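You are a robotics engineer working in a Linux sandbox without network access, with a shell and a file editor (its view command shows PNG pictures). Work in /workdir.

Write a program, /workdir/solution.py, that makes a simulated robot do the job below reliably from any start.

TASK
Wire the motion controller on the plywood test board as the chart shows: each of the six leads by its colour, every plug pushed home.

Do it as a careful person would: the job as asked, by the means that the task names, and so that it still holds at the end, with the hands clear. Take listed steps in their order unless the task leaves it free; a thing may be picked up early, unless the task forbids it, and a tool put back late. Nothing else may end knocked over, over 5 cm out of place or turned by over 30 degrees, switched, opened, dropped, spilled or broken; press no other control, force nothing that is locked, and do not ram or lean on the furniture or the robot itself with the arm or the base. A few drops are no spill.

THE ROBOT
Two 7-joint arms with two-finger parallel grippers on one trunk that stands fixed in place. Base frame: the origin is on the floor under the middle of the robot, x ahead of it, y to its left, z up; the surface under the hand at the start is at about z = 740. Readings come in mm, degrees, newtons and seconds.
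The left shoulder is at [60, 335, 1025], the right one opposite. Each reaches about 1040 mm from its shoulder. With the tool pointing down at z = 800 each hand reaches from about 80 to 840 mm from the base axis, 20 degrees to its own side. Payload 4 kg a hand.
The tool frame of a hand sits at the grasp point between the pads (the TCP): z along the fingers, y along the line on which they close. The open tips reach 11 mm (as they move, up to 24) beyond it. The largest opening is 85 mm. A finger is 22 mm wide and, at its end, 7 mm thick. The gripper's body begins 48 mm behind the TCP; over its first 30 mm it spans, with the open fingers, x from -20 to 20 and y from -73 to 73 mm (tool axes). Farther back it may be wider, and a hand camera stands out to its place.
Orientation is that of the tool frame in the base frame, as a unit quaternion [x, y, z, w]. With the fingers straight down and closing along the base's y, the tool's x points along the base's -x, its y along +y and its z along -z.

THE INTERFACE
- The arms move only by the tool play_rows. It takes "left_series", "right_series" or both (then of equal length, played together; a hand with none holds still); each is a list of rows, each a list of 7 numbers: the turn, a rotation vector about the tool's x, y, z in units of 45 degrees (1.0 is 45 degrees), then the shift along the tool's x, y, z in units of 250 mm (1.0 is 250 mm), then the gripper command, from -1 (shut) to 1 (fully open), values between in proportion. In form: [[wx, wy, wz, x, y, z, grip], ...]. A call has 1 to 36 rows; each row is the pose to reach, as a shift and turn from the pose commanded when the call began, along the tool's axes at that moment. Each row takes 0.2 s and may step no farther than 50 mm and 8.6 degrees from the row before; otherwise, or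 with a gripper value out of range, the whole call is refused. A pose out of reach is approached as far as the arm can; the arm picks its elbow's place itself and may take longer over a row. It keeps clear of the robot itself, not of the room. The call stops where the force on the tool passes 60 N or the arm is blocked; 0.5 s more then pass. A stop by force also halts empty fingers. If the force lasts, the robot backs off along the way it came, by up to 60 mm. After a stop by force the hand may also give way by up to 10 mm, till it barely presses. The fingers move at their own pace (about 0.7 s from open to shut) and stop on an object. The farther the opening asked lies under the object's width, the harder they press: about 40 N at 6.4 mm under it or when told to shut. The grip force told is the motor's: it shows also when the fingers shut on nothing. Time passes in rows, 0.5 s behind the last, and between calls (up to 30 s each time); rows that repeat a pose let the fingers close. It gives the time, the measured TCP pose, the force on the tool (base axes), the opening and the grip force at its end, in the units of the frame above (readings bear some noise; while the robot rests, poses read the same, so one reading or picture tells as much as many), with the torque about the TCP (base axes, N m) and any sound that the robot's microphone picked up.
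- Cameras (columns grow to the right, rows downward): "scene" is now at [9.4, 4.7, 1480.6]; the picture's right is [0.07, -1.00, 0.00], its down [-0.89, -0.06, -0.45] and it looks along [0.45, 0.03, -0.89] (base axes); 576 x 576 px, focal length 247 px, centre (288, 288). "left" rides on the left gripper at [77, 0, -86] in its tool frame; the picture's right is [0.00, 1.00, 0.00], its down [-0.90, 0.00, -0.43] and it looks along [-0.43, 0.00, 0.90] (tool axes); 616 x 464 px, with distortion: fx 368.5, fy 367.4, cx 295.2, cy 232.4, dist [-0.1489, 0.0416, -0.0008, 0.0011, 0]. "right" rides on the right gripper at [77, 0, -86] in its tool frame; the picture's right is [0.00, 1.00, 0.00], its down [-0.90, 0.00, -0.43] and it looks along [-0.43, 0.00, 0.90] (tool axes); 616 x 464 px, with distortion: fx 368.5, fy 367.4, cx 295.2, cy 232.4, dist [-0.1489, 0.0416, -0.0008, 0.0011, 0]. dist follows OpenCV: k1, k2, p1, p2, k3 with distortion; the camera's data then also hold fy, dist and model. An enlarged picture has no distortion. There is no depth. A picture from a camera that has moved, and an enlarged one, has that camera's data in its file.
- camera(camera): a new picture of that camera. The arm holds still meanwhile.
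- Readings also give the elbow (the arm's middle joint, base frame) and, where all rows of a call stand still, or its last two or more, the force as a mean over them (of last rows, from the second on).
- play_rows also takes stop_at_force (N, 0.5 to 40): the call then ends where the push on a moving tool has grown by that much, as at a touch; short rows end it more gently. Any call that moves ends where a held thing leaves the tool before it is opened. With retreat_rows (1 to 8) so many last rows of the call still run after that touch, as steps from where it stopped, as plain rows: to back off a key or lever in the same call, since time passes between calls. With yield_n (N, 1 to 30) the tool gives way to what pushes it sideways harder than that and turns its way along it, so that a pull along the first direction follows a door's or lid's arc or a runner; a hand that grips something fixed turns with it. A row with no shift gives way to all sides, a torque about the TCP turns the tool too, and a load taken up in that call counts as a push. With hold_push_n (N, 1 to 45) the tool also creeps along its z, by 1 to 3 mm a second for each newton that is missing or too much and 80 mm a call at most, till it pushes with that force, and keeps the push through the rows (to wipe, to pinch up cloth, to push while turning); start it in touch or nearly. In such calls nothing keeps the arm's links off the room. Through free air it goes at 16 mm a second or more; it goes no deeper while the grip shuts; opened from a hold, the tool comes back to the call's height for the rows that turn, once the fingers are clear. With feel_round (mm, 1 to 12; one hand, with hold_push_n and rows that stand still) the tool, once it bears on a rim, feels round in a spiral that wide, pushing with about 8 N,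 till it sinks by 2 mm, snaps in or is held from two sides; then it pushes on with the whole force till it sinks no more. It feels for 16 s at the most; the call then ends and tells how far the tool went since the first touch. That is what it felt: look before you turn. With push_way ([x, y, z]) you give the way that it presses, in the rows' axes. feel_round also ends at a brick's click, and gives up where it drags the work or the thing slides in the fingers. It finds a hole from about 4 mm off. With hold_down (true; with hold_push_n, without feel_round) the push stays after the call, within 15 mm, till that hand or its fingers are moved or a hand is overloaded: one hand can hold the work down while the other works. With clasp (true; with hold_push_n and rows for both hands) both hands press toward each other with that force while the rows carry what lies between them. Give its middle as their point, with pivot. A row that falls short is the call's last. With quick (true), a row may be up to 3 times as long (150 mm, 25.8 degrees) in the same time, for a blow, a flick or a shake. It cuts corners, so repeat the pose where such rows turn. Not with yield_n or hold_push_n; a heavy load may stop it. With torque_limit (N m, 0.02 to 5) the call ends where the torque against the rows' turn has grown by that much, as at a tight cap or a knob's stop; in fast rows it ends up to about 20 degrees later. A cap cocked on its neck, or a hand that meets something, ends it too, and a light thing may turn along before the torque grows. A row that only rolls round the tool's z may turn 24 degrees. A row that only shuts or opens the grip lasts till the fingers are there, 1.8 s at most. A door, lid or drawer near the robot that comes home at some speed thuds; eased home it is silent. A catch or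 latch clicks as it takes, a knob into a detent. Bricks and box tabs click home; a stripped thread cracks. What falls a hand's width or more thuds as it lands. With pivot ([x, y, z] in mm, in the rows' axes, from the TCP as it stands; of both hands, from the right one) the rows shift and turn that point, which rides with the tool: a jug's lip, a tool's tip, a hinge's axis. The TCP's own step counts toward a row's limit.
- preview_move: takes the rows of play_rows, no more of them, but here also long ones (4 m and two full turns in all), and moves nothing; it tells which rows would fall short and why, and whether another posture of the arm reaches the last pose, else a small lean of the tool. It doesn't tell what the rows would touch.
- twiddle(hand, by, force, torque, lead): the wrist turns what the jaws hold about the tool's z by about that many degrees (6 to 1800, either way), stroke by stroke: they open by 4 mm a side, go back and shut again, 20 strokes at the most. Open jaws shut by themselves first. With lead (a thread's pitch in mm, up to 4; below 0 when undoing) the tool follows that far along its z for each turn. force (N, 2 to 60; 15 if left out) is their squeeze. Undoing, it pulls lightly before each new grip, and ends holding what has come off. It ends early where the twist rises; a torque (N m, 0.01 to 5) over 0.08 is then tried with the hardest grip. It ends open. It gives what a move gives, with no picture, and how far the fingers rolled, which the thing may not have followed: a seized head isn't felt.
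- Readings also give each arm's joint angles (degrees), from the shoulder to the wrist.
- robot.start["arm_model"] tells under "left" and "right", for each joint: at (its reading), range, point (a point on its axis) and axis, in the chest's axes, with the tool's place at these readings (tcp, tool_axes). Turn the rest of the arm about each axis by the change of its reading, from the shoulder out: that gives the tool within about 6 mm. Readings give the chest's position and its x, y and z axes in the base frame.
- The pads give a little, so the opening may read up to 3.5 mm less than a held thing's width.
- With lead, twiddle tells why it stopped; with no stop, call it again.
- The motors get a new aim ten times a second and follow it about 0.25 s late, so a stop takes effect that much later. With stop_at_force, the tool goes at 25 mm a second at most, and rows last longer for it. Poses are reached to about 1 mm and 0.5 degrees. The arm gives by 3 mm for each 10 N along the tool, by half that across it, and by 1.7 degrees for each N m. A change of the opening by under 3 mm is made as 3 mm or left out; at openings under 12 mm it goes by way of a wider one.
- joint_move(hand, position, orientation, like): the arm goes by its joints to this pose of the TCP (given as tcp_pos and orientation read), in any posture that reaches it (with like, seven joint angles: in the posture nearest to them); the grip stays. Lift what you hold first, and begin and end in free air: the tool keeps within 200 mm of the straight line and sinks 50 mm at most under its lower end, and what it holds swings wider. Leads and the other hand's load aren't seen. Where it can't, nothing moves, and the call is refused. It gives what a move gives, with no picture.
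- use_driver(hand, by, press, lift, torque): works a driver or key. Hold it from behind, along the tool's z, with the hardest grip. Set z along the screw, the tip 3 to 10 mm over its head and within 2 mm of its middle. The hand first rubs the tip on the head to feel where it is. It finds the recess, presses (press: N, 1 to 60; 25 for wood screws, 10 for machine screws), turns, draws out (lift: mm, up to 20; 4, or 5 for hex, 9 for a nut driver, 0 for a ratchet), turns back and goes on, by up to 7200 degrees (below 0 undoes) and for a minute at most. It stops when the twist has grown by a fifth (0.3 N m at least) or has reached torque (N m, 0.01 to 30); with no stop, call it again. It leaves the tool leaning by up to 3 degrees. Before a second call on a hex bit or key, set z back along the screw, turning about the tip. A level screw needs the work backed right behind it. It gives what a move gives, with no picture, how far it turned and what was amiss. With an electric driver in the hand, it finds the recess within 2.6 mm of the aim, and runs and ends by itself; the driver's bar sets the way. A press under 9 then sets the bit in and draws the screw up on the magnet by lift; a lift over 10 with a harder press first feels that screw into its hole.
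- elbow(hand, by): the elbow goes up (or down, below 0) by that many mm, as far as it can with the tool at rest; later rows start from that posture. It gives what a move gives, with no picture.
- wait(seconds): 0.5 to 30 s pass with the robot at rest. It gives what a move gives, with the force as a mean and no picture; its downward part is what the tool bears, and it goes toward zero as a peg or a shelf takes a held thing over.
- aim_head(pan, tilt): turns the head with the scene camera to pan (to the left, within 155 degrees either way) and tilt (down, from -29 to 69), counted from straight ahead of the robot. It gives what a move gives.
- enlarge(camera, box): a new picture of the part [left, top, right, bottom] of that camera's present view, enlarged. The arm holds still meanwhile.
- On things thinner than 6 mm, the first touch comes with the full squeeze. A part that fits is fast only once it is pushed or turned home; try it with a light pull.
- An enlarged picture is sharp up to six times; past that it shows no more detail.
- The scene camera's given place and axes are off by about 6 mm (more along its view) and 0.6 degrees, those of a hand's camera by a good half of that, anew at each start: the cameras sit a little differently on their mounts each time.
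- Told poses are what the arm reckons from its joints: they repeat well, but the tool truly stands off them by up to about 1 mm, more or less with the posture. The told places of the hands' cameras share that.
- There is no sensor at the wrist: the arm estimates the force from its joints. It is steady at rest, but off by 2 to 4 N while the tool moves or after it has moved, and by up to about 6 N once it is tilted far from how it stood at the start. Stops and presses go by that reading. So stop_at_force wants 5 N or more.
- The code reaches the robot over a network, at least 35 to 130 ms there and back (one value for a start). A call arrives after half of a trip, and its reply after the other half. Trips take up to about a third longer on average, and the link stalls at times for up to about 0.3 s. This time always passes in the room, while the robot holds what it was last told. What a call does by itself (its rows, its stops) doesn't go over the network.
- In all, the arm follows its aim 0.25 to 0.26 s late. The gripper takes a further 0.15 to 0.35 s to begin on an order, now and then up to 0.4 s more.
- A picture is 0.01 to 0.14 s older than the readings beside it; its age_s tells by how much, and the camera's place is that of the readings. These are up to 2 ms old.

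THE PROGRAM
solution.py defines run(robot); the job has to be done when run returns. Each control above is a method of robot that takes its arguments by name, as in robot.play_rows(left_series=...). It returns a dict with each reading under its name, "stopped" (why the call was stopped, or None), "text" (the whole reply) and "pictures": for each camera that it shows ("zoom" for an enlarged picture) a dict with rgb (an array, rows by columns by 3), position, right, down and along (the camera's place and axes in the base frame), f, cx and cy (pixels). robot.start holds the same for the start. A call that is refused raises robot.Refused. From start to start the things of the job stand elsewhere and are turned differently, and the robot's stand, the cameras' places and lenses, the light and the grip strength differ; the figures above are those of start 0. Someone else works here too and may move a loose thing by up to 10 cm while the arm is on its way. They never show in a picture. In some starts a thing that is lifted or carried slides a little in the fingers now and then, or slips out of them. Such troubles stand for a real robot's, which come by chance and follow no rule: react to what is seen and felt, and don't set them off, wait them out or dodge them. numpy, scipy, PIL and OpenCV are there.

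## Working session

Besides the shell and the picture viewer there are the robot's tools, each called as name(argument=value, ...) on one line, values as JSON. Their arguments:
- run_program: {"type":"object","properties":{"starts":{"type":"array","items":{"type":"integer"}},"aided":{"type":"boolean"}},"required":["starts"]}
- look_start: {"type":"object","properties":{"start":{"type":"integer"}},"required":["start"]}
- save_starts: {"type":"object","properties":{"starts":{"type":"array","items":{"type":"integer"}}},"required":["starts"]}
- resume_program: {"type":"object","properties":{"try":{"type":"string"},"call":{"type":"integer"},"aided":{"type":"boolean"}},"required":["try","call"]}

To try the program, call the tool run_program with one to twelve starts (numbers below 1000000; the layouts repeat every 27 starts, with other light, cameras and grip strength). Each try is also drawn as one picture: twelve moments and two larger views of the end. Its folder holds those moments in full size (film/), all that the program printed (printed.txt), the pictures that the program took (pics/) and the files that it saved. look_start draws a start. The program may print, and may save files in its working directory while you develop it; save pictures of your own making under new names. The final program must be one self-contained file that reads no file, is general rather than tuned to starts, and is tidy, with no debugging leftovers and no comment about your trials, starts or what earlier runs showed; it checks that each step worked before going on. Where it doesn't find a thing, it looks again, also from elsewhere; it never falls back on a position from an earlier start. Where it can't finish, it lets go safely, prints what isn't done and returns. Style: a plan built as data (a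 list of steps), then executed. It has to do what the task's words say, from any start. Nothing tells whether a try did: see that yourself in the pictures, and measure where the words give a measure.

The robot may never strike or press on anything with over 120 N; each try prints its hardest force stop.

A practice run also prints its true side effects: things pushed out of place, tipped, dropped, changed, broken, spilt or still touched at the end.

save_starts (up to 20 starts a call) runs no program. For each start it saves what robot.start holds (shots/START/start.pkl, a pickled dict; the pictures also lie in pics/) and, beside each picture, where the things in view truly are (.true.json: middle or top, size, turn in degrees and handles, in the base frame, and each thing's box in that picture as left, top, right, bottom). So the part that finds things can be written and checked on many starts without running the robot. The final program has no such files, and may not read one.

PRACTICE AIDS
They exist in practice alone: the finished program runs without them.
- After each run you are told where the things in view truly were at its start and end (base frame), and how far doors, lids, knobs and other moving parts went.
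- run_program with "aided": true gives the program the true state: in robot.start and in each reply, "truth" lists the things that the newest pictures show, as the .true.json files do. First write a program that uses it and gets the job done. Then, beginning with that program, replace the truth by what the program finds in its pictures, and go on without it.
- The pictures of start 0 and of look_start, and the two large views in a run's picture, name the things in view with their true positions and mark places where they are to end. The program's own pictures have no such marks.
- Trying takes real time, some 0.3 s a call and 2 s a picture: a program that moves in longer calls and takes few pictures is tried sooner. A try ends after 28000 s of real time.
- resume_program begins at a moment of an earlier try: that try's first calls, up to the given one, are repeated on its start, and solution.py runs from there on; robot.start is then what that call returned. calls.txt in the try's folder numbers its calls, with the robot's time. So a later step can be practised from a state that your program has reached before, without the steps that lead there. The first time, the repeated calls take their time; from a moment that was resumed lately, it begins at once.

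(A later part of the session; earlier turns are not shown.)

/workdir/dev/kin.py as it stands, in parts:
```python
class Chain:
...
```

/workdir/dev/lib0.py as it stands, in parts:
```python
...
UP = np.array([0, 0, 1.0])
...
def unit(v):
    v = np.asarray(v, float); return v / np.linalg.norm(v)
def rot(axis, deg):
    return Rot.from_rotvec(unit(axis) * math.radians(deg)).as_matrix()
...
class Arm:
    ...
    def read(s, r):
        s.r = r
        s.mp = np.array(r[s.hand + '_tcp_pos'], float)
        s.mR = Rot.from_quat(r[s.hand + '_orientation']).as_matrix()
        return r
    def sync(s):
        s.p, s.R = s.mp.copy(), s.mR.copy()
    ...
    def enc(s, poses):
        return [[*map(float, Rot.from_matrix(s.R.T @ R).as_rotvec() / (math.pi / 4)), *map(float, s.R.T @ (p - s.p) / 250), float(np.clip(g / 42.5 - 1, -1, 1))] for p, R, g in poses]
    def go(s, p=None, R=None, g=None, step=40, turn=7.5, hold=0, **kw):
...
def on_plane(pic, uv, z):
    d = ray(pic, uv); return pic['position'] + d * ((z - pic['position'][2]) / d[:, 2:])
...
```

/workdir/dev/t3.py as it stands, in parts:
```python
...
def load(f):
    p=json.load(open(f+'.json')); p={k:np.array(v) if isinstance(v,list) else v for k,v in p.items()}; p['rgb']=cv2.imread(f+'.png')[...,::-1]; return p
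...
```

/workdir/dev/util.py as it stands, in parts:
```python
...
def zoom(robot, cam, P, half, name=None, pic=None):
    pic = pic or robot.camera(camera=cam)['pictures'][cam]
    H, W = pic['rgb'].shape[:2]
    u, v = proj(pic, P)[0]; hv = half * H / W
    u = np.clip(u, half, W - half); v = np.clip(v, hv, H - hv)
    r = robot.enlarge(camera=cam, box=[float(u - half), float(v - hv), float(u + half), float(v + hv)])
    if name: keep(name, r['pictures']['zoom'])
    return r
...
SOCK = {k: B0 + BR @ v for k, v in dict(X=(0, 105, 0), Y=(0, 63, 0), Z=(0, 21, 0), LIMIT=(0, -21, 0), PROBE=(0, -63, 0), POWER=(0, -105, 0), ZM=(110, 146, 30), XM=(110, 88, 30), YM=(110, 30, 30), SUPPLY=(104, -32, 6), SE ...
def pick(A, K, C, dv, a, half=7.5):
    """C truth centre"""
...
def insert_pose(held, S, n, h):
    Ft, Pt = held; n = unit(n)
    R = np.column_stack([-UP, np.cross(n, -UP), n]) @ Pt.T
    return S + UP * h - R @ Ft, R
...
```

View /workdir/start0/pics/000_scene.png

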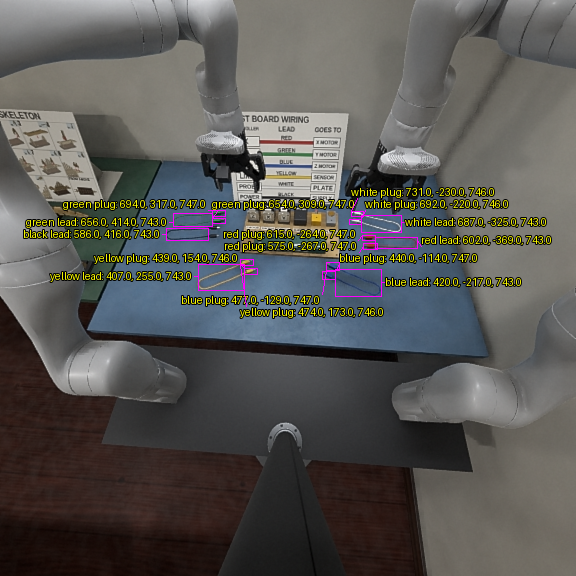

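```bash
cd /workdir; ls runs/*/ runs/008_start0/pics runs/007_start0/pics runs/006_start0/pics; cat dev/sheet.py dev/pk.py; cat dev/e6.py; cat dev/e5.py
```

```text
runs/003_start0/:
board.pkl
board_w.pkl
calls.txt
ctl0.pkl
ctl0_w.pkl
ctl1.pkl
ctl1_w.pkl
dev0.pkl
dev0_w.pkl
dev1.pkl
dev1_w.pkl
film
film.png
green_w.pkl
pics
printed.txt
solution.py

runs/004_start0/:
blue.pkl
blue2.pkl
calls.txt
film
film.png
pics
printed.txt
solution.py
yel.pkl

runs/005_start0/:
calls.txt
film
film.png
g0_15.pkl
g0_30.pkl
g1_15.pkl
g1_30.pkl
pics
printed.txt
solution.py
w0.pkl
w1.pkl
w2.pkl
w3.pkl
w4.pkl
w5.pkl
w6.pkl
w7.pkl
w8.pkl
w9.pkl
z0_0.pkl
z0_1.pkl
z1_0.pkl
z1_1.pkl
z2_0.pkl
z2_1.pkl
z3_0.pkl
z3_1.pkl
z4_0.pkl
z4_1.pkl
z5_0.pkl
z6_0.pkl
z7_0.pkl
z8_0.pkl
z9_0.pkl

runs/006_start0/:
calls.txt
film
film.png
pics
printed.txt
solution.py

runs/006_start0/pics:
000_left.json
000_left.png
000_right.json
000_right.png
000_scene.json
000_scene.png
002_scene.json
002_scene.png
012_left.json
012_left.png
013_zoom.json
013_zoom.png
016_zoom.json
016_zoom.png
019_zoom.json
019_zoom.png
020_right.json
020_right.png
022_zoom.json
022_zoom.png
023_left.json
023_left.png
024_zoom.json
024_zoom.png
031_left.json
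031_left.png
032_zoom.json
032_zoom.png
044_left.json
044_left.png
045_zoom.json
045_zoom.png
050_left.json
050_left.png
051_zoom.json
051_zoom.png
053_zoom.json
053_zoom.png
054_right.json
054_right.png
055_left.json
055_left.png

runs/007_start0/:
calls.txt
film
film.png
pics
printed.txt
solution.py

runs/007_start0/pics:
025_left.json
025_left.png
026_zoom.json
026_zoom.png
033_left.json
033_left.png
034_zoom.json
034_zoom.png
056_left.json
056_left.png
057_zoom.json
057_zoom.png
062_left.json
062_left.png
063_zoom.json
063_zoom.png
064_scene.json
064_scene.png
066_zoom.json
066_zoom.png
067_right.json
067_right.png
068_left.json
068_left.png

runs/008_start0/:
calls.txt
film
film.png
pics
printed.txt
solution.py

runs/008_start0/pics:
000_left.json
000_left.png
000_right.json
000_right.png
000_scene.json
000_scene.png
002_scene.json
002_scene.png
016_scene.json
016_scene.png
017_scene.json
017_scene.png
018_scene.json
018_scene.png
019_scene.json
019_scene.png
021_scene.json
021_scene.png
022_scene.json
022_scene.png
024_scene.json
024_scene.png
025_scene.json
025_scene.png
026_zoom.json
026_zoom.png
028_right.json
028_right.png
029_zoom.json
029_zoom.png
030_right.json
030_right.png
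031_zoom.json
031_zoom.png
034_right.json
034_right.png
035_zoom.json
035_zoom.png
036_right.json
036_right.png
037_zoom.json
037_zoom.png
038_zoom.json
038_zoom.png

runs/008_start27/:
calls.txt
film
film.png
pics
printed.txt
solution.py
import sys,cv2,numpy as np
out,n,sc=sys.argv[1],int(sys.argv[2]),float(sys.argv[3])
ims=[]
for f in sys.argv[4:]:
    im=cv2.imread(f)
    im=cv2.resize(im,None,fx=sc,fy=sc,interpolation=cv2.INTER_AREA if sc<1 else cv2.INTER_CUBIC)
    cv2.putText(im,f.split('/')[-1][:-4],(4,16),0,0.55,(0,255,255),2)
    ims.append(im)
H=max(i.shape[0] for i in ims);W=max(i.shape[1] for i in ims)
ims=[cv2.copyMakeBorder(i,0,H-i.shape[0],0,W-i.shape[1],0) for i in ims]
while len(ims)%n: ims.append(np.zeros_like(ims[0]))
cv2.imwrite(out,np.vstack([np.hstack(ims[i:i+n]) for i in range(0,len(ims),n)]))
import sys,cv2,numpy as np,pickle
out,n,sc=sys.argv[1],int(sys.argv[2]),float(sys.argv[3])
ims=[]
for f in sys.argv[4:]:
    im=np.ascontiguousarray(pickle.load(open(f,'rb'))['rgb'][...,::-1])
    im=cv2.resize(im,None,fx=sc,fy=sc,interpolation=cv2.INTER_AREA if sc<1 else cv2.INTER_CUBIC)
    cv2.putText(im,f.split('/')[-1][:-4],(4,16),0,0.55,(0,255,255),2)
    ims.append(im)
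H=max(i.shape[0] for i in ims);W=max(i.shape[1] for i in ims)
ims=[cv2.copyMakeBorder(i,0,H-i.shape[0],0,W-i.shape[1],0) for i in ims]
while len(ims)%n: ims.append(np.zeros_like(ims[0]))
cv2.imwrite(out,np.vstack([np.hstack(ims[i:i+n]) for i in range(0,len(ims),n)]))
def run(robot):
    L, Rr = Arm(robot, 'left'), Arm(robot, 'right')
    KL, KR = Chain(robot.start, 'left'), Chain(robot.start, 'right')
    robot.aim_head(pan=5, tilt=45); snap.pic = robot.camera(camera='scene')['pictures']['scene']
    Bp = np.array([430, 30, 880.])
    p, R = look_pose(Bp, 230, [0.0, 1, -0.6], [-1, 0, 0])
    jgo(Rr, KR, p, R)
    dv = unit([3, -22, 0])
    held = pick(L, KL, [654, 309, 747], dv, 5); print(held)
    L.go([600, 300, 1180], step=25); show('lift', L)
    # nose up and outward: the cord hangs straight
    L.go([430, 60, 1230], frame([0.3, -1, -0.3], [-1, -0.3, 0]) if L.R[0, 1] < 0 else frame([0.3, -1, -0.3], [1, 0.3, 0]), step=15, turn=5); show('hang', L)
    for k in range(8):
        r = robot.camera(camera='scene'); print(truth(r, 'green'))
        if k in (3, 5): robot.wait(seconds=2)
    snap(robot, [430, 30, 1050], 110)
    B = min((t[0] for t in truth(r, 'green')), key=lambda c: c[2])
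    for al in ([0.0, 1, -0.6], [1, 0.8, -0.8]):
        p, R = look_pose(B, 200, al, np.cross(UP, al))
        jgo(Rr, KR, p, R)
        r = zoom(robot, 'right', B, 90); print(truth(r, 'green'))
        r = zoom(robot, 'right', B, 90); print(truth(r, 'green'))
    snap(robot, [430, 30, 1050], 110)
def run(robot):
    print({k: type(v) for k, v in robot.start.items()})
    r = robot.wait(seconds=0.5); robot.start.update(r)
    L = Arm(robot, 'left'); L.grip = 0
    z0 = 826.2
    L.go(L.mp + [-2.3, -3.8, 0], hold=2); show('al', L)
    zoom(robot, 'left', SOCK['Y'], 80)
    for k in range(22):
        L.go(L.p - UP * 1.5, hold=2); show(f'in {L.p[2] - z0:.1f} / {L.mp[2] - z0:.1f}', L)
        if k in (4,): zoom(robot, 'left', SOCK['Y'], 80)
        if L.r['left_ft_force'][2] > 32: break
    zoom(robot, 'left', SOCK['Y'], 80)
    L.go(L.mp); L.go(g=30, hold=1); show('open', L)
    L.go(L.p - L.R[:, 2] * 30, step=15)
    zoom(robot, 'left', SOCK['Y'], 120)
    snap.pic = robot.camera(camera='scene')['pictures']['scene']
    L.go(L.p + [0, 100, 100]); snap(robot, name='green'); robot.camera(camera='right'); robot.camera(camera='left')
```

```bash
cd /workdir; python3 dev/sheet.py out/a.png 3 0.8 runs/008_start0/pics/026_zoom.png runs/008_start0/pics/028_right.png runs/008_start0/pics/029_zoom.png runs/008_start0/pics/034_right.png runs/008_start0/pics/035_zoom.png runs/008_start0/pics/038_zoom.png; python3 dev/sheet.py out/b.png 3 0.8 runs/007_start0/pics/025_left.png runs/007_start0/pics/026_zoom.png runs/007_start0/pics/034_zoom.png runs/007_start0/pics/057_zoom.png runs/007_start0/pics/063_zoom.png runs/007_start0/pics/066_zoom.png
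```

```text
(no output)
```

View /workdir/out/a.png

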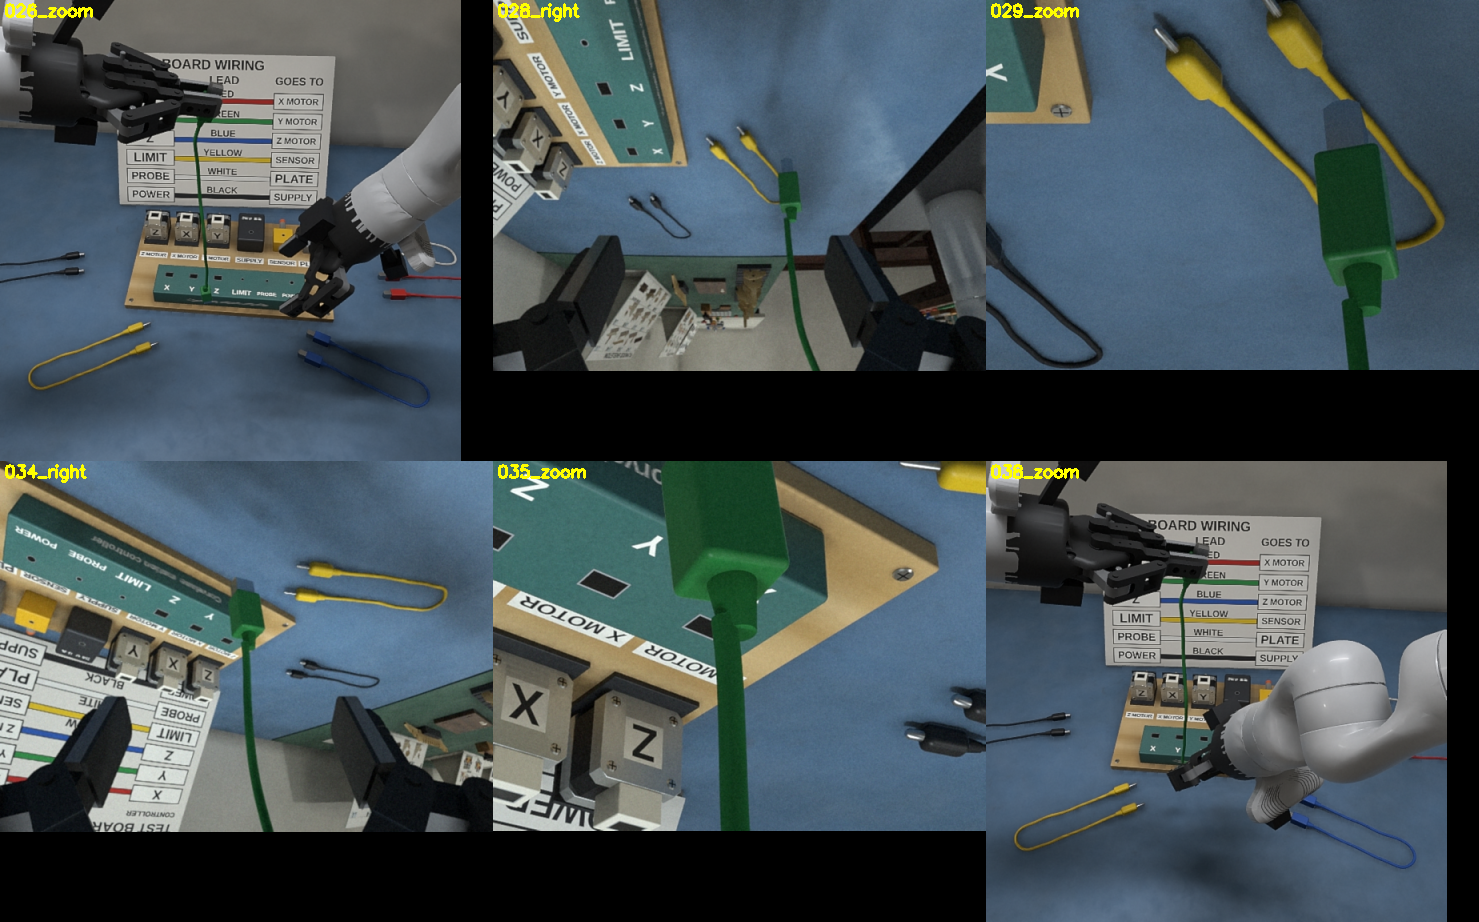

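View /workdir/out/b.png

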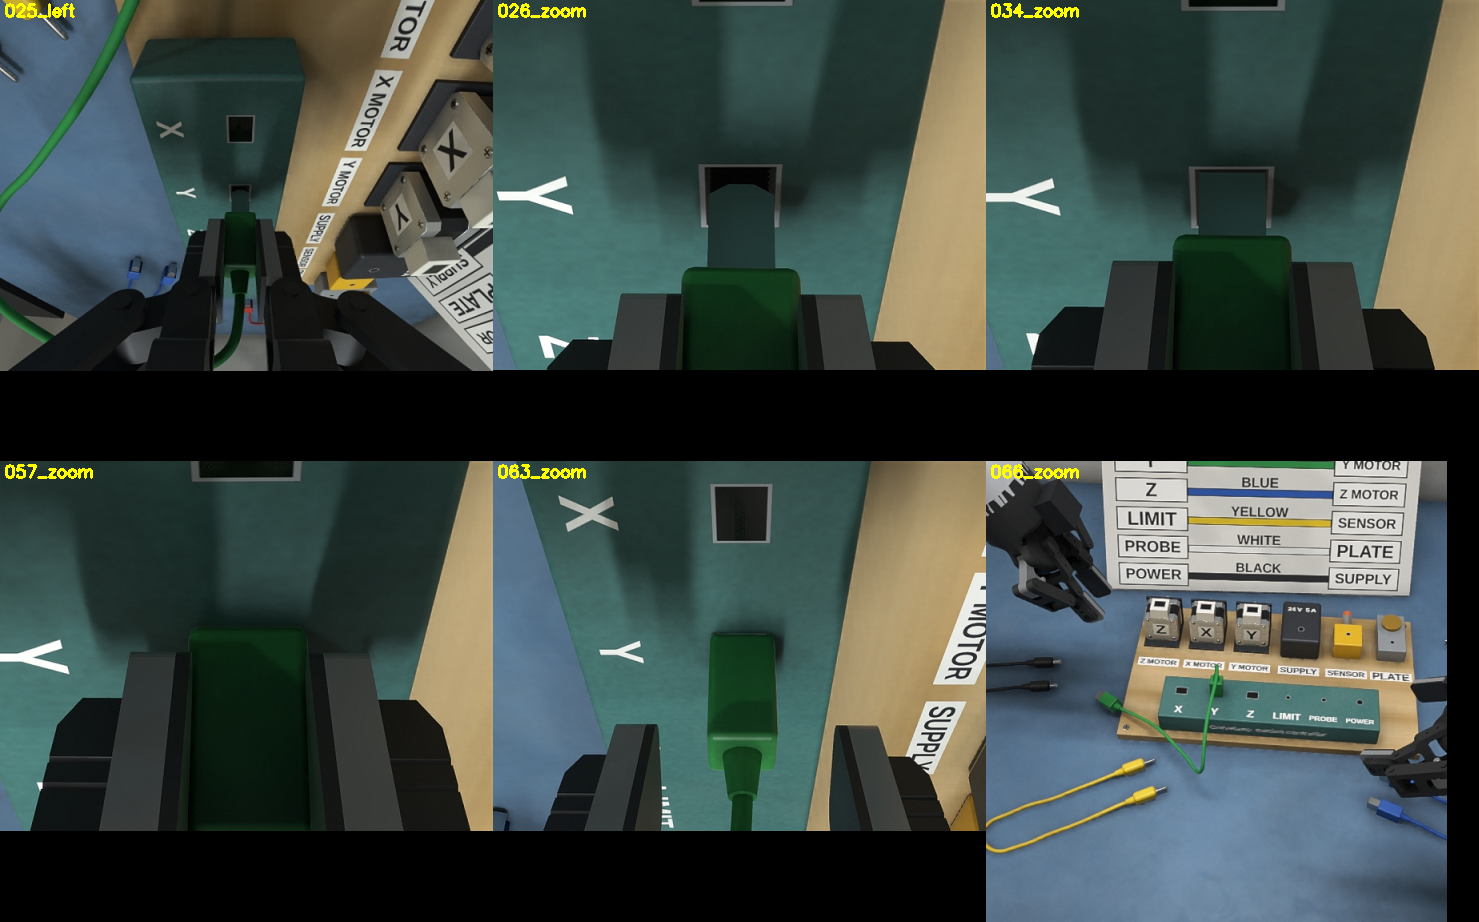

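```bash
cd /workdir; cat dev/e4.py; cat > dev/e7.py <<'EOF'
def feel(A, tag, z_rim, push=20, rad=5):
    way = A.R.T @ -UP
    t0 = A.r['time_s']; p0 = A.mp.copy()
    rows = A.enc([(A.p, A.R, 0)] * 3)
    r = A.read(A.robot.play_rows(**{A.hand + '_series': rows}, hold_push_n=push, feel_round=rad, push_way=[float(v) for v in way]))
    A.sync()
    print(tag, 'dt %.1f' % (r['time_s'] - t0), 'moved', A.mp - p0, 'depth %.1f' % (z_rim - A.mp[2]), 'F', r[A.hand + '_ft_force'], 'w', r[A.hand + '_grip_width'], r['stopped'], [l for l in r['text'].split('\n') if not l.startswith(('left', 'right', 'chest', 'head', 'time'))])
    return z_rim - A.mp[2]
def run(robot):
    L = Arm(robot, 'left'); KL = Chain(robot.start, 'left')
    held = pick(L, KL, [474, 173, 746], unit([.47, -.88, 0]), 55, half=6.5); print(held)
    L.go(L.p + UP * 120)
    S = SOCK['LIMIT'] + [-0.3, -3.4, 0]
    n = [0, 1, 0]
    p, R = insert_pose(held, S, n, 14)
    L.go(p + UP * 70, R); L.go(p + UP * 10, hold=1)
    zoom(robot, 'left', S, 80)
    base = None
    for off, pitch, roll in [((0, 0), 0, 0), ((0, 0), 0, 0), ((1, 0), 0, 0), ((0, 2), 0, 0), ((-2, -2), 0, 0), ((3, -1), 0, 0), ((0, 0), 4, 0), ((0, 0), -4, 0), ((0, 0), 8, 0), ((0, 0), -8, 0), ((0, 0), 0, 0)]:
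        tip = p + R @ held[0] - UP * 14
        T = rot([1, 0, 0], pitch)
        q = tip + T @ (p - tip) + [*off, 0]
        L.go(q + UP * 6, T @ R, step=10); L.go(q + UP * 2, hold=1)
        d = feel(L, f'off {off} pitch {pitch}', q[2])
        if base is None:
            zoom(robot, 'left', S, 80)
            if d > 6:
                base = L.mp - p; base[2] = 0; p = p + base; print('base', base)
        for k in range(4):
            L.go(L.p + UP * 6, step=3); print('   pull', L.mp[2] - q[2], L.r['left_ft_force'], L.r['stopped'])
    zoom(robot, 'left', S, 80)
EOF
cat dev/lib0.py dev/kin.py dev/util.py dev/e7.py > solution.py
```

```text
def run(robot):
    L, Rr = Arm(robot, 'left'), Arm(robot, 'right')
    KL, KR = Chain(robot.start, 'left'), Chain(robot.start, 'right')
    robot.aim_head(pan=5, tilt=50); snap.pic = robot.camera(camera='scene')['pictures']['scene']
    p, R = look_pose([560, 150, 830], 420, [0.6, 1, -0.35], [-1, 0.6, 0])
    jgo(Rr, KR, p, R)
    held = pick(L, KL, [654, 309, 747], [3, -22, 0], 62); print(held)
    zoom(robot, 'left', L.mp + L.mR @ held[0], 120)
    L.go(L.p + UP * 100, step=25); snap(robot, name='green')
    p, R = insert_pose(held, SOCK['Y'], BR[:, 1], 13)
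    L.go(p + [0, 60, 70], R, step=25); show('over', L); snap(robot, name='green'); robot.camera(camera='right')
    L.go(p + UP * 4, step=25); show('over', L); snap(robot, name='green')
    zoom(robot, 'left', SOCK['Y'], 80)
    for k in range(14):
        L.go(L.p - UP * 1.5, hold=2); show(f'in {L.p[2] - p[2]:.1f} / {L.mp[2] - p[2]:.1f}', L)
        if k in (4,): zoom(robot, 'left', SOCK['Y'], 80)
        if L.r['left_ft_force'][2] > 30: break
    zoom(robot, 'left', SOCK['Y'], 80)
    L.go(L.mp); L.go(g=30, hold=1); show('open', L)
    L.go(L.p - L.R[:, 2] * 30, step=15)
    zoom(robot, 'left', SOCK['Y'], 120)
    L.go(L.p + [0, 100, 100]); snap(robot, name='green'); robot.camera(camera='right'); robot.camera(camera='left')
```

run_program(starts=[0,27], aided=true)

```text
start 0: the program ran to its end; ended at 154 s after 92 calls; force stops 0; side effects: cw limit plug out is still touched; picture: runs/009_start0/film.png
truly, at the start (base frame, mm): red lead middle [602.0, -369.0, 743.0]; red plug middle [575.0, -267.0, 747.0], turned -83.0 degrees; red plug middle [615.0, -264.0, 747.0], turned -76.0 degrees; green lead middle [656.0, 414.0, 743.0]; green plug middle [654.0, 309.0, 747.0], turned -74.0 degrees; green plug middle [694.0, 317.0, 747.0], turned -72.0 degrees; blue lead middle [420.0, -217.0, 743.0]; blue plug middle [440.0, -114.0, 747.0], turned -109.0 degrees; blue plug middle [477.0, -129.0, 747.0], turned -102.0 degrees; yellow lead middle [407.0, 255.0, 743.0]; yellow plug middle [439.0, 154.0, 746.0], turned -57.0 degrees; yellow plug middle [474.0, 173.0, 746.0], turned -48.0 degrees; white lead middle [687.0, -325.0, 743.0]; white plug middle [692.0, -220.0, 746.0], turned -103.0 degrees; white plug middle [731.0, -230.0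, 746.0], turned -87.0 degrees; black lead middle [586.0, 416.0, 743.0]
truly, at the end (base frame, mm): red lead middle [602.0, -369.0, 743.0]; red plug middle [575.0, -267.0, 747.0], turned -83.0 degrees; red plug middle [615.0, -264.0, 747.0], turned -76.0 degrees; green lead middle [656.0, 414.0, 743.0]; green plug middle [654.0, 309.0, 747.0], turned -74.0 degrees; green plug middle [694.0, 317.0, 747.0], turned -72.0 degrees; blue lead middle [420.0, -217.0, 743.0]; blue plug middle [440.0, -114.0, 747.0], turned -109.0 degrees; blue plug middle [477.0, -129.0, 747.0], turned -102.0 degrees; yellow lead middle [534.0, -60.0, 826.0]; yellow plug middle [496.0, 26.0, 750.0], turned 23.0 degrees; yellow plug middle [559.0, 4.0, 817.0], turned 90.0 degrees; white lead middle [687.0, -325.0, 743.0]; white plug middle [692.0, -220.0, 746.0], turned -103.0 degrees; white plug middle [731.0, -230.0, 746.0], turned -87.0 degrees; black lead middle [586.0, 416.0, 743.0]
): it sank and bears again, or is held from two sides; the commanded pose is now the measured one']
   pull -11.393855965290072 [-1.0, -2.6, -8.3] None
   pull -0.6938559652901404 [-4.0, 0.2, -1.9] None
   pull 5.30614403470986 [-3.3, -1.4, -2.0] None
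   pull 11.406144034709882 [-2.4, -0.3, -2.5] None
off (0, 0) pitch -4 dt 17.6 moved [ 1.4 -0.5 -7.4] depth 5.6 F [-2.1, 1.1, 2.9] w 12.0 None ['the left tool went since the first touch: [1.9, 0.4, -3.5]']
   pull -3.8714514769295647 [0.2, -0.9, -4.3] None
   pull 3.8285485230704808 [-2.6, -0.9, -1.0] None
   pull 10.128548523070435 [-2.7, -0.7, -0.9] None
   pull 16.32854852307048 [-3.1, -0.1, -3.5] None
off (0, 0) pitch 8 dt 3.3 moved [ 2.3  2.1 -6.5] depth 4.7 F [-1.6, -0.4, -1.8] w 12.0 stopped in row 3 (left hand): it sank and bears again, or is held from two sides; the commanded pose is now the measured one ['the left tool went since the first touch: [2.1, 1.8, -6.3]', 'stopped in row 3 (left hand): it sank and bears again, or is held from two sides; the commanded pose is now the measured one']
   pull -4.600149900792303 [1.1, -2.3, -11.8] None
   pull 7.299850099207674 [-3.8, 0.2, -1.4] None
   pull 13.399850099207697 [-4.1, -0.1, -2.5] None
   pull 19.699850099207765 [-2.7, -0.7, -1.6] None
off (0, 0) pitch -8 dt 11.9 moved [ 1.4  0.4 -6.8] depth 4.7 F [-4.8, -0.8, 1.8] w 12.0 stopped in row 3 (left hand): it sank and bears again, or is held from two sides; the commanded pose is now the measured one ['the left tool went since the first touch: [2.3, 1.4, -3.7]', 'stopped in row 3 (left hand): it sank and bears again, or is held from two sides; the commanded pose is now the measured one']
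   pull -4.467142635239156 [-2.3, -2.8, -7.1] None
   pull 6.432857364760821 [-2.5, -1.1, -0.1] None
   pull 12.832857364760798 [-2.3, -1.0, -1.8] None
   pull 18.832857364760798 [-3.0, 0.9, -0.3] None
off (0, 0) pitch 0 dt 6.6 moved [ -1.3  -1.2 -14.6] depth 12.6 F [-2.2, -0.8, 1.2] w 12.0 stopped in row 3 (left hand): it sank and bears again, or is held from two sides; the commanded pose is now the measured one ['the left tool went since the first touch: [-1.5, -1.5, -14.4]', 'heard: snap', 'stopped in row 3 (left hand): it sank and bears again, or is held from two sides; the commanded pose is now the measured one']
   pull -11.182484994784659 [-0.6, -1.3, -8.4] None
   pull -0.2824849947845678 [-3.1, 0.7, -0.9] None
   pull 5.6175150052154095 [-2.5, 1.1, -1.1] None
   pull 11.317515005215341 [-3.7, -0.7, -2.6] None

start 27: the program ran to its end; ended at 149 s after 92 calls; force stops 0; side effects: cw limit plug out is still touched; picture: runs/009_start27/film.png
truly, at the start (base frame, mm): red lead middle [602.0, -369.0, 743.0]; red plug middle [575.0, -267.0, 747.0], turned -83.0 degrees; red plug middle [615.0, -264.0, 747.0], turned -76.0 degrees; green lead middle [656.0, 414.0, 743.0]; green plug middle [654.0, 309.0, 747.0], turned -74.0 degrees; green plug middle [694.0, 316.0, 747.0], turned -72.0 degrees; blue lead middle [420.0, -217.0, 743.0]; blue plug middle [440.0, -114.0, 747.0], turned -109.0 degrees; blue plug middle [477.0, -129.0, 747.0], turned -102.0 degrees; yellow lead middle [407.0, 255.0, 743.0]; yellow plug middle [439.0, 154.0, 746.0], turned -57.0 degrees; yellow plug middle [474.0, 173.0, 746.0], turned -48.0 degrees; white lead middle [687.0, -325.0, 743.0]; white plug middle [692.0, -220.0, 746.0], turned -103.0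 degrees; white plug middle [731.0, -230.0, 746.0], turned -87.0 degrees; black lead middle [586.0, 416.0, 743.0]
truly, at the end (base frame, mm): red lead middle [602.0, -369.0, 743.0]; red plug middle [575.0, -267.0, 747.0], turned -83.0 degrees; red plug middle [615.0, -264.0, 747.0], turned -76.0 degrees; green lead middle [656.0, 414.0, 743.0]; green plug middle [654.0, 309.0, 747.0], turned -74.0 degrees; green plug middle [694.0, 316.0, 747.0], turned -72.0 degrees; blue lead middle [420.0, -217.0, 743.0]; blue plug middle [440.0, -114.0, 747.0], turned -109.0 degrees; blue plug middle [477.0, -129.0, 747.0], turned -102.0 degrees; yellow lead middle [534.0, -61.0, 826.0]; yellow plug middle [494.0, 23.0, 749.0], turned 23.0 degrees; yellow plug middle [560.0, 4.0, 817.0], turned 89.0 degrees; white lead middle [687.0, -325.0, 743.0]; white plug middle [692.0, -220.0, 746.0], turned -103.0 degrees; white plug middle [731.0, -230.0, 746.0], turned -87.0 degrees; black lead middle [586.0, 416.0, 743.0]
e
   pull 3.5972778167023307 [1.5, 1.0, -0.1] None
   pull 9.59727781670233 [1.1, 0.8, -0.1] None
off (0, 0) pitch -4 dt 10.8 moved [ 1.5 -1.5 -9.9] depth 8.2 F [2.1, 0.4, 3.1] w 11.9 stopped in row 3 (left hand): it sank and bears again, or is held from two sides; the commanded pose is now the measured one ['the left tool went since the first touch: [1.1, 0.3, -5.3]', 'stopped in row 3 (left hand): it sank and bears again, or is held from two sides; the commanded pose is now the measured one']
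   pull -1.9826586316952444 [0.1, 2.0, 2.4] None
   pull 3.1173413683046647 [1.6, 0.6, 0.3] None
   pull 9.217341368304687 [2.1, 0.4, -0.6] None
   pull 15.517341368304756 [1.2, 0.2, -0.3] None
off (0, 0) pitch 8 dt 3.8 moved [ 0.3 -1.1 -5.4] depth 4.1 F [1.1, -0.2, 4.4] w 11.9 stopped in row 3 (left hand): it sank and bears again, or is held from two sides; the commanded pose is now the measured one ['the left tool went since the first touch: [0.1, -1.3, -4.6]', 'stopped in row 3 (left hand): it sank and bears again, or is held from two sides; the commanded pose is now the measured one']
   pull 0.8391744395387377 [0.8, 0.7, 1.4] None
   pull 6.9391744395387605 [1.1, 0.9, 1.2] None
   pull 13.239174439538715 [1.5, 0.3, 1.0] None
   pull 19.039174439538783 [1.3, 0.2, 1.1] None
off (0, 0) pitch -8 dt 5.3 moved [ 0.6 -2.4 -8.2] depth 6.5 F [2.2, -0.3, 4.5] w 11.9 stopped in row 3 (left hand): it sank and bears again, or is held from two sides; the commanded pose is now the measured one ['the left tool went since the first touch: [0.3, -2.5, -7.9]', 'stopped in row 3 (left hand): it sank and bears again, or is held from two sides; the commanded pose is now the measured one']
   pull -0.9329759535639823 [1.2, 0.4, 2.8] None
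   pull 5.167024046435927 [0.8, 0.8, 1.7] None
   pull 11.067024046436018 [0.8, 0.6, 1.6] None
   pull 17.567024046436018 [0.5, 0.6, 1.6] None
off (0, 0) pitch 0 dt 4.3 moved [  1.2   0.  -16.3] depth 14.4 F [1.3, 0.4, 3.9] w 11.9 stopped in row 3 (left hand): it sank and bears again, or is held from two sides; the commanded pose is now the measured one ['the left tool went since the first touch: [0.7, 0.0, -15.1]', 'heard: snap', 'stopped in row 3 (left hand): it sank and bears again, or is held from two sides; the commanded pose is now the measured one']
   pull -12.941447335599946 [3.4, -0.9, -6.1] None
   pull -2.1414473355999917 [1.7, 0.9, 1.6] None
   pull 3.7585526643999856 [1.6, 0.0, 0.3] None
   pull 10.058552664400054 [1.1, 0.4, -0.3] None
```

```bash
cd /workdir; for s in 0 27; do grep -v pull runs/009_start$s/printed.txt | sed -e 's/stopped in row 3 (left hand): it sank and bears again, or is held from two sides; the commanded pose is now the measured one/SANK/g' | cut -c1-260; done; python3 dev/sheet.py out/a.png 3 0.8 runs/009_start0/pics/*zoom.png runs/009_start27/pics/*zoom.png
```

```text
   like [-55.2  64.8 -57.7 133.6  31.6  -9.3  54.2]
jm t 6.9 p [465.2 189.4 834. ] err [-0.2  0.3 -0.1] F [-1.6, -0.3, -1.8] w 31.6 0.2 None []
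left stopped stopped in row 4 (left hand): the force on the tool changed by as much as was asked; the commanded pose now lies on the row's line, as far along as the tool got
touch t 9.7 p [465.1 189.  763.7] err [0. 0. 0.] F [-4.1, -0.1, 0.5] w 31.9 0.6 stopped in row 4 (left hand): the force on the tool changed by as much as was asked; the commanded pose now lies on the row's line, as far along as the tool got ["stopped in row 4 
shut t 11.9 p [465.1 189.2 764.5] err [ 0.   0.2 -0.2] F [-4.2, -0.1, -0.6] w 12.0 39.6 None []
(array([ 1.3,  0. , 32.1]), array([[ 0.6,  0. ,  0.8],
       [ 0. , -1. , -0. ],
       [ 0.8,  0. , -0.6]]))
off (0, 0) pitch 0 dt 3.1 moved [ -0.5   0.8 -14.4] depth 12.3 F [-3.7, 1.0, -0.1] w 12.0 SANK ['the left tool went since the first touch: [-0.3, 1.0, -13.1]', 'heard: snap', 'SANK']
base [-0.5  1.   0. ]
off (0, 0) pitch 0 dt 3.3 moved [ -0.4  -0.3 -14. ] depth 12.1 F [-1.6, 0.6, 0.3] w 12.0 SANK ['the left tool went since the first touch: [0.2, 1.0, -10.0]', 'heard: snap', 'SANK']
off (1, 0) pitch 0 dt 3.2 moved [ -0.8   0.  -14. ] depth 12.4 F [-3.2, -0.2, 0.4] w 12.0 SANK ['the left tool went since the first touch: [-0.2, 1.1, -12.1]', 'heard: snap', 'SANK']
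off (0, 2) pitch 0 dt 6.2 moved [ -1.2  -2.3 -14.5] depth 12.4 F [-2.9, -0.1, 0.7] w 12.0 SANK ['the left tool went since the first touch: [-1.6, -2.3, -14.4]', 'heard: snap', 'SANK']
off (-2, -2) pitch 0 dt 3.3 moved [  1.5   0.5 -14.1] depth 12.3 F [-2.8, -1.7, 0.0] w 12.0 SANK ['the left tool went since the first touch: [0.1, 1.2, -10.2]', 'heard: snap', 'SANK']
off (3, -1) pitch 0 dt 6.1 moved [ -4.    0.4 -14.4] depth 12.2 F [-2.2, -2.2, 0.4] w 12.0 SANK ['the left tool went since the first touch: [-4.0, 0.3, -14.3]', 'heard: snap', 'SANK']
off (0, 0) pitch 4 dt 3.8 moved [ -0.3   1.3 -13.9] depth 12.7 F [-3.0, -0.6, 0.0] w 12.0 SANK ['the left tool went since the first touch: [0.4, 2.3, -10.4]', 'heard: snap', 'SANK']
off (0, 0) pitch -4 dt 17.6 moved [ 1.4 -0.5 -7.4] depth 5.6 F [-2.1, 1.1, 2.9] w 12.0 None ['the left tool went since the first touch: [1.9, 0.4, -3.5]']
off (0, 0) pitch 8 dt 3.3 moved [ 2.3  2.1 -6.5] depth 4.7 F [-1.6, -0.4, -1.8] w 12.0 SANK ['the left tool went since the first touch: [2.1, 1.8, -6.3]', 'SANK']
off (0, 0) pitch -8 dt 11.9 moved [ 1.4  0.4 -6.8] depth 4.7 F [-4.8, -0.8, 1.8] w 12.0 SANK ['the left tool went since the first touch: [2.3, 1.4, -3.7]', 'SANK']
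off (0, 0) pitch 0 dt 6.6 moved [ -1.3  -1.2 -14.6] depth 12.6 F [-2.2, -0.8, 1.2] w 12.0 SANK ['the left tool went since the first touch: [-1.5, -1.5, -14.4]', 'heard: snap', 'SANK']
   like [-56.4  67.  -60.4 133.6  11.9  -8.2  74.5]
jm t 7.4 p [465.3 189.2 834.1] err [-0.1  0.1  0. ] F [2.7, -0.7, 2.7] w 31.5 0.1 None []
left stopped stopped in row 4 (left hand): the force on the tool changed by as much as was asked; the commanded pose now lies on the row's line, as far along as the tool got
touch t 10.4 p [465.2 188.8 762.3] err [0. 0. 0.] F [1.1, -0.3, 4.3] w 31.8 0.0 stopped in row 4 (left hand): the force on the tool changed by as much as was asked; the commanded pose now lies on the row's line, as far along as the tool got ["stopped in row 4 
shut t 12.7 p [465.1 188.7 763.8] err [-0.1 -0.1  0.5] F [0.8, -0.3, 3.0] w 11.9 24.7 None []
(array([ 0.5, -0. , 32.1]), array([[ 0.6, -0. ,  0.8],
       [-0. , -1. , -0. ],
       [ 0.8, -0. , -0.6]]))
off (0, 0) pitch 0 dt 6.6 moved [ -1.5  -1.1 -14.9] depth 12.5 F [1.4, -0.4, 2.0] w 11.9 SANK ['the left tool went since the first touch: [-1.8, -1.6, -14.4]', 'heard: snap', 'SANK']
base [-0.7 -0.3  0. ]
off (0, 0) pitch 0 dt 3.2 moved [  0.6  -0.1 -13.9] depth 12.7 F [2.0, -0.7, 3.4] w 11.9 SANK ['the left tool went since the first touch: [0.1, 0.8, -10.1]', 'heard: snap', 'SANK']
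off (1, 0) pitch 0 dt 3.6 moved [ -0.4   0.1 -14.1] depth 12.6 F [0.0, -0.3, 4.3] w 11.9 SANK ['the left tool went since the first touch: [0.2, 1.4, -10.1]', 'heard: snap', 'SANK']
off (0, 2) pitch 0 dt 6.8 moved [ -0.3  -2.5 -14.8] depth 13.0 F [2.9, 0.7, 3.4] w 11.9 SANK ['the left tool went since the first touch: [0.1, -2.2, -14.7]', 'heard: snap', 'SANK']
off (-2, -2) pitch 0 dt 3.8 moved [  2.4   1.8 -14.9] depth 13.0 F [1.5, 0.1, 4.5] w 11.9 SANK ['the left tool went since the first touch: [0.3, 1.3, -10.2]', 'heard: snap', 'SANK']
off (3, -1) pitch 0 dt 6.8 moved [ -3.1   0.3 -15.4] depth 13.4 F [1.8, -0.4, 2.9] w 11.9 SANK ['the left tool went since the first touch: [-3.4, 0.3, -14.9]', 'heard: snap', 'SANK']
off (0, 0) pitch 4 dt 5.1 moved [  0.9   2.3 -17.1] depth 14.7 F [1.6, 0.7, 2.6] w 11.9 SANK ['the left tool went since the first touch: [0.5, 4.2, -11.8]', 'heard: snap', 'SANK']
off (0, 0) pitch -4 dt 10.8 moved [ 1.5 -1.5 -9.9] depth 8.2 F [2.1, 0.4, 3.1] w 11.9 SANK ['the left tool went since the first touch: [1.1, 0.3, -5.3]', 'SANK']
off (0, 0) pitch 8 dt 3.8 moved [ 0.3 -1.1 -5.4] depth 4.1 F [1.1, -0.2, 4.4] w 11.9 SANK ['the left tool went since the first touch: [0.1, -1.3, -4.6]', 'SANK']
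off (0, 0) pitch -8 dt 5.3 moved [ 0.6 -2.4 -8.2] depth 6.5 F [2.2, -0.3, 4.5] w 11.9 SANK ['the left tool went since the first touch: [0.3, -2.5, -7.9]', 'SANK']
off (0, 0) pitch 0 dt 4.3 moved [  1.2   0.  -16.3] depth 14.4 F [1.3, 0.4, 3.9] w 11.9 SANK ['the left tool went since the first touch: [0.7, 0.0, -15.1]', 'heard: snap', 'SANK']
```

View /workdir/out/a.png

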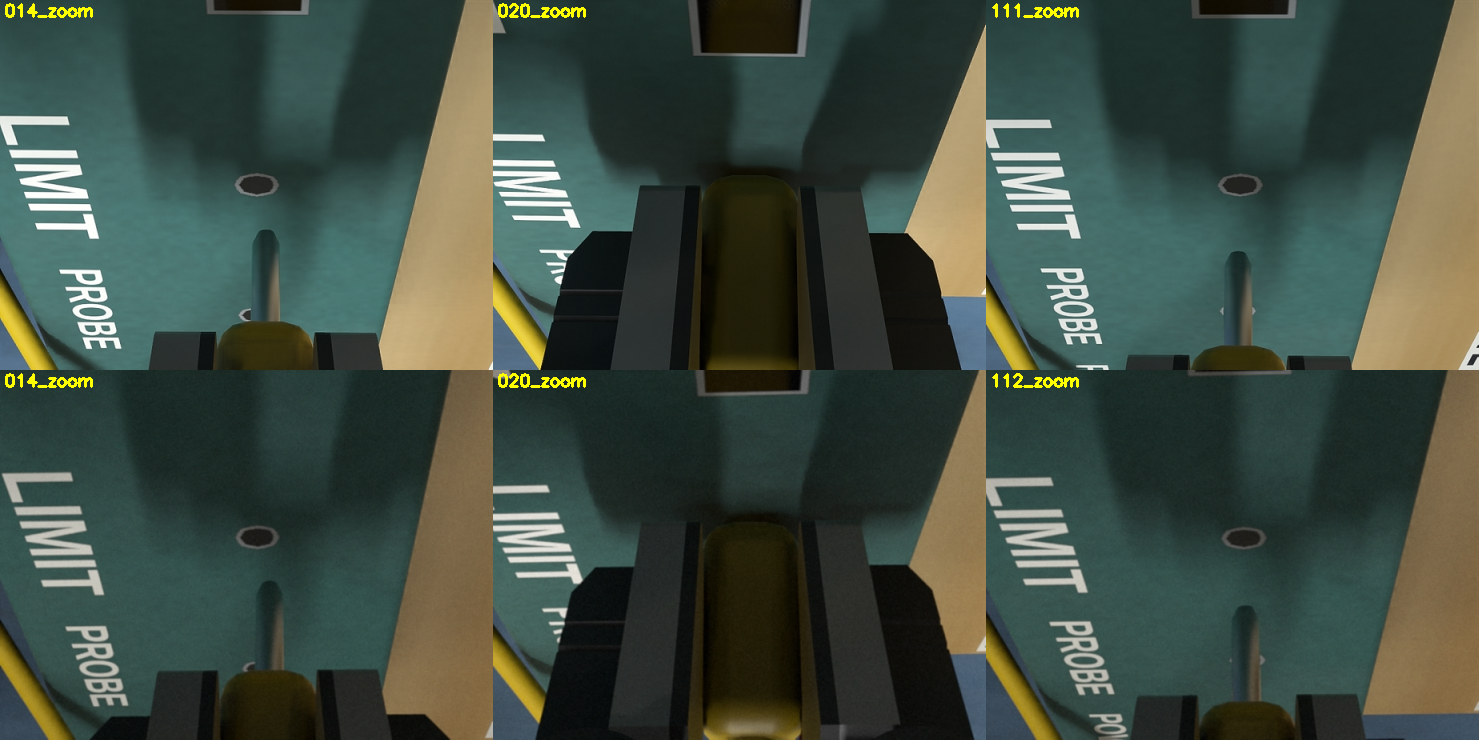

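```bash
cd /workdir; cat > dev/e8.py <<'EOF'
def extra(r): return [l[:60] for l in r['text'].split('\n') if not l.startswith(('left', 'right', 'chest', 'head', 'time', 'stopped'))]
def feel(A, tag, z_rim, push=20, rad=5):
    way = A.R.T @ -UP
    t0 = A.r['time_s']; p0 = A.mp.copy()
    rows = A.enc([(A.p, A.R, 0)] * 3)
    r = A.read(A.robot.play_rows(**{A.hand + '_series': rows}, hold_push_n=push, feel_round=rad, push_way=[float(v) for v in way]))
    A.sync()
    print(tag, 'dt %.1f' % (r['time_s'] - t0), 'moved', A.mp - p0, 'depth %.1f' % (z_rim - A.mp[2]), 'F', r[A.hand + '_ft_force'], 'w', r[A.hand + '_grip_width'], (r['stopped'] or '')[25:60], extra(r))
    return 'snap' in r['text']
def rock(A, Ft, z_rim, axis, angles, push=20):
    way = A.R.T @ -UP
    t0 = A.r['time_s']; p0 = A.mp.copy(); R0 = A.mR.copy()
    rows = [[*map(float, A.R.T @ unit(axis) * a / 45), 0, 0, 0, -1] for a in angles]
    r = A.read(A.robot.play_rows(**{A.hand + '_series': rows}, hold_push_n=push, push_way=[float(v) for v in way], pivot=[float(v) for v in Ft]))
    A.sync()
    print('      rock', 'dt %.1f' % (r['time_s'] - t0), 'moved', A.mp - p0, 'turned', np.degrees(Rot.from_matrix(A.mR @ R0.T).as_rotvec()), 'depth %.1f' % (z_rim - A.mp[2]), 'F', r[A.hand + '_ft_force'], 'T', r[A.hand + '_wrist_torque'], (r['stopped'] or '')[25:60], extra(r))
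    return 'snap' in r['text']
def series(A, held, S, n, nose, tests):
    p, R = insert_pose(held, S, n, nose)
    A.go(A.p + UP * 150)
    A.go(p + UP * 90, R); A.go(p + UP * 10, hold=1)
    zoom(A.robot, A.hand, S, 80)
    base = None
    for off, pitch, roll in tests:
        tip = p + R @ held[0] - UP * nose
        T = rot([1, 0, 0], pitch) @ rot(UP, roll)
        q = tip + T @ (p - tip) + [*off, 0]
        A.go(q + UP * 6, T @ R, step=10); A.go(q + UP * 2, hold=1)
        ok = feel(A, f'off {off} pitch {pitch} roll {roll}', q[2])
        if base is None:
            zoom(A.robot, A.hand, S, 80)
            if ok:
                base = A.mp - p; base[2] = 0; p = p + base; print('base', base)
        if not ok:
            ok = rock(A, held[0], q[2], [1, 0, 0], [0, 0, 1, 2, 3, 4, 5, 6, 7, 7, 7, 6, 5, 4, 3, 2, 1, 0, -1, -2, -3, -4, -5, -6, -7, -7, -7, -6, -5, -4, -3, -2, -1, 0, 0])
        f = []
        for k in range(4):
            A.go(A.p + UP * 6, step=3); f.append(A.r[A.hand + '_ft_force'][2])
        print('      pull', f)
    zoom(A.robot, A.hand, S, 80)
def run(robot):
    L = Arm(robot, 'left'); KL = Chain(robot.start, 'left')
    Rr = Arm(robot, 'right'); KR = Chain(robot.start, 'right')
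    L.go(L.p + [0, 150, 50])
    held = pick(Rr, KR, [440, -114, 747], unit([.33, .94, 0]), 55, half=7.5); print(held)
    series(Rr, held, SOCK['Z'] + [-0.3, -3.4, 0], [0, -1, 0], 13,
       [((0, 0), 0, 0), ((0, 0), 0, 0), ((2, 0), 0, 0), ((0, 2), 0, 0), ((-2, -2), 0, 0), ((3, -1), 0, 0), ((0, 0), 4, 0), ((0, 0), -4, 0), ((0, 0), 8, 0), ((0, 0), -8, 0), ((0, 0), 0, 3), ((0, 0), 0, -3), ((1, 1), 0, 6), ((0, 0), 0, 0)])
    Rr.go(Rr.p + [-150, -150, 100]); Rr.go(Rr.p - UP * 100); Rr.go(g=40); Rr.go(Rr.p + [0, -100, 200])
    held = pick(L, KL, [564, 312, 746], unit([0.03, -1, 0]), 55, half=6.5); print(held)
    series(L, held, SOCK['POWER'] + [-0.3, -3.4, 0], [0, 1, 0], 10,
       [((0, 0), 0, 0), ((0, 0), 0, 0), ((2, 0), 0, 0), ((-2, -2), 0, 0), ((0, 0), 4, 0), ((0, 0), -4, 0), ((0, 0), 8, 0), ((0, 0), -8, 0), ((0, 0), 0, 0)])
EOF
cat dev/lib0.py dev/kin.py dev/util.py dev/e8.py > solution.py
python3 - <<'EOF'
import pickle,numpy as np,cv2,sys,json
sys.path.insert(0,'dev')
from lib0 import *
import glob
d=json.load(open('runs/008_start0/pics/026_zoom.json')); print(d)
pic={k:(np.array(v) if isinstance(v,list) else v) for k,v in d.items()}
for uv in [(97,320),(99,339),(75,324),(75,341)]:
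    print(on_plane(pic,uv,746))
EOF
```

```text
{'position': [29.1, 7.3, 1504.6], 'right': [0.0862, -0.9963, 0.0], 'down': [-0.7056, -0.0611, -0.706], 'along': [0.7034, 0.0609, -0.7082], 'f': 646.3, 'cx': 275.2, 'cy': 248.7, 'age_s': 0.041}
[[609.84856979 324.66366232 746.        ]]
[[575.65721514 311.91226692 746.        ]]
[[599.63129196 355.09365177 746.        ]]
[[569.132373   345.60344504 746.        ]]
```

```bash
cd /workdir; python3 dev/pk.py out/a.png 2 1.0 runs/003_start0/green_w.pkl runs/004_start0/blue.pkl runs/004_start0/blue2.pkl runs/004_start0/yel.pkl
```

```text
(no output)
```

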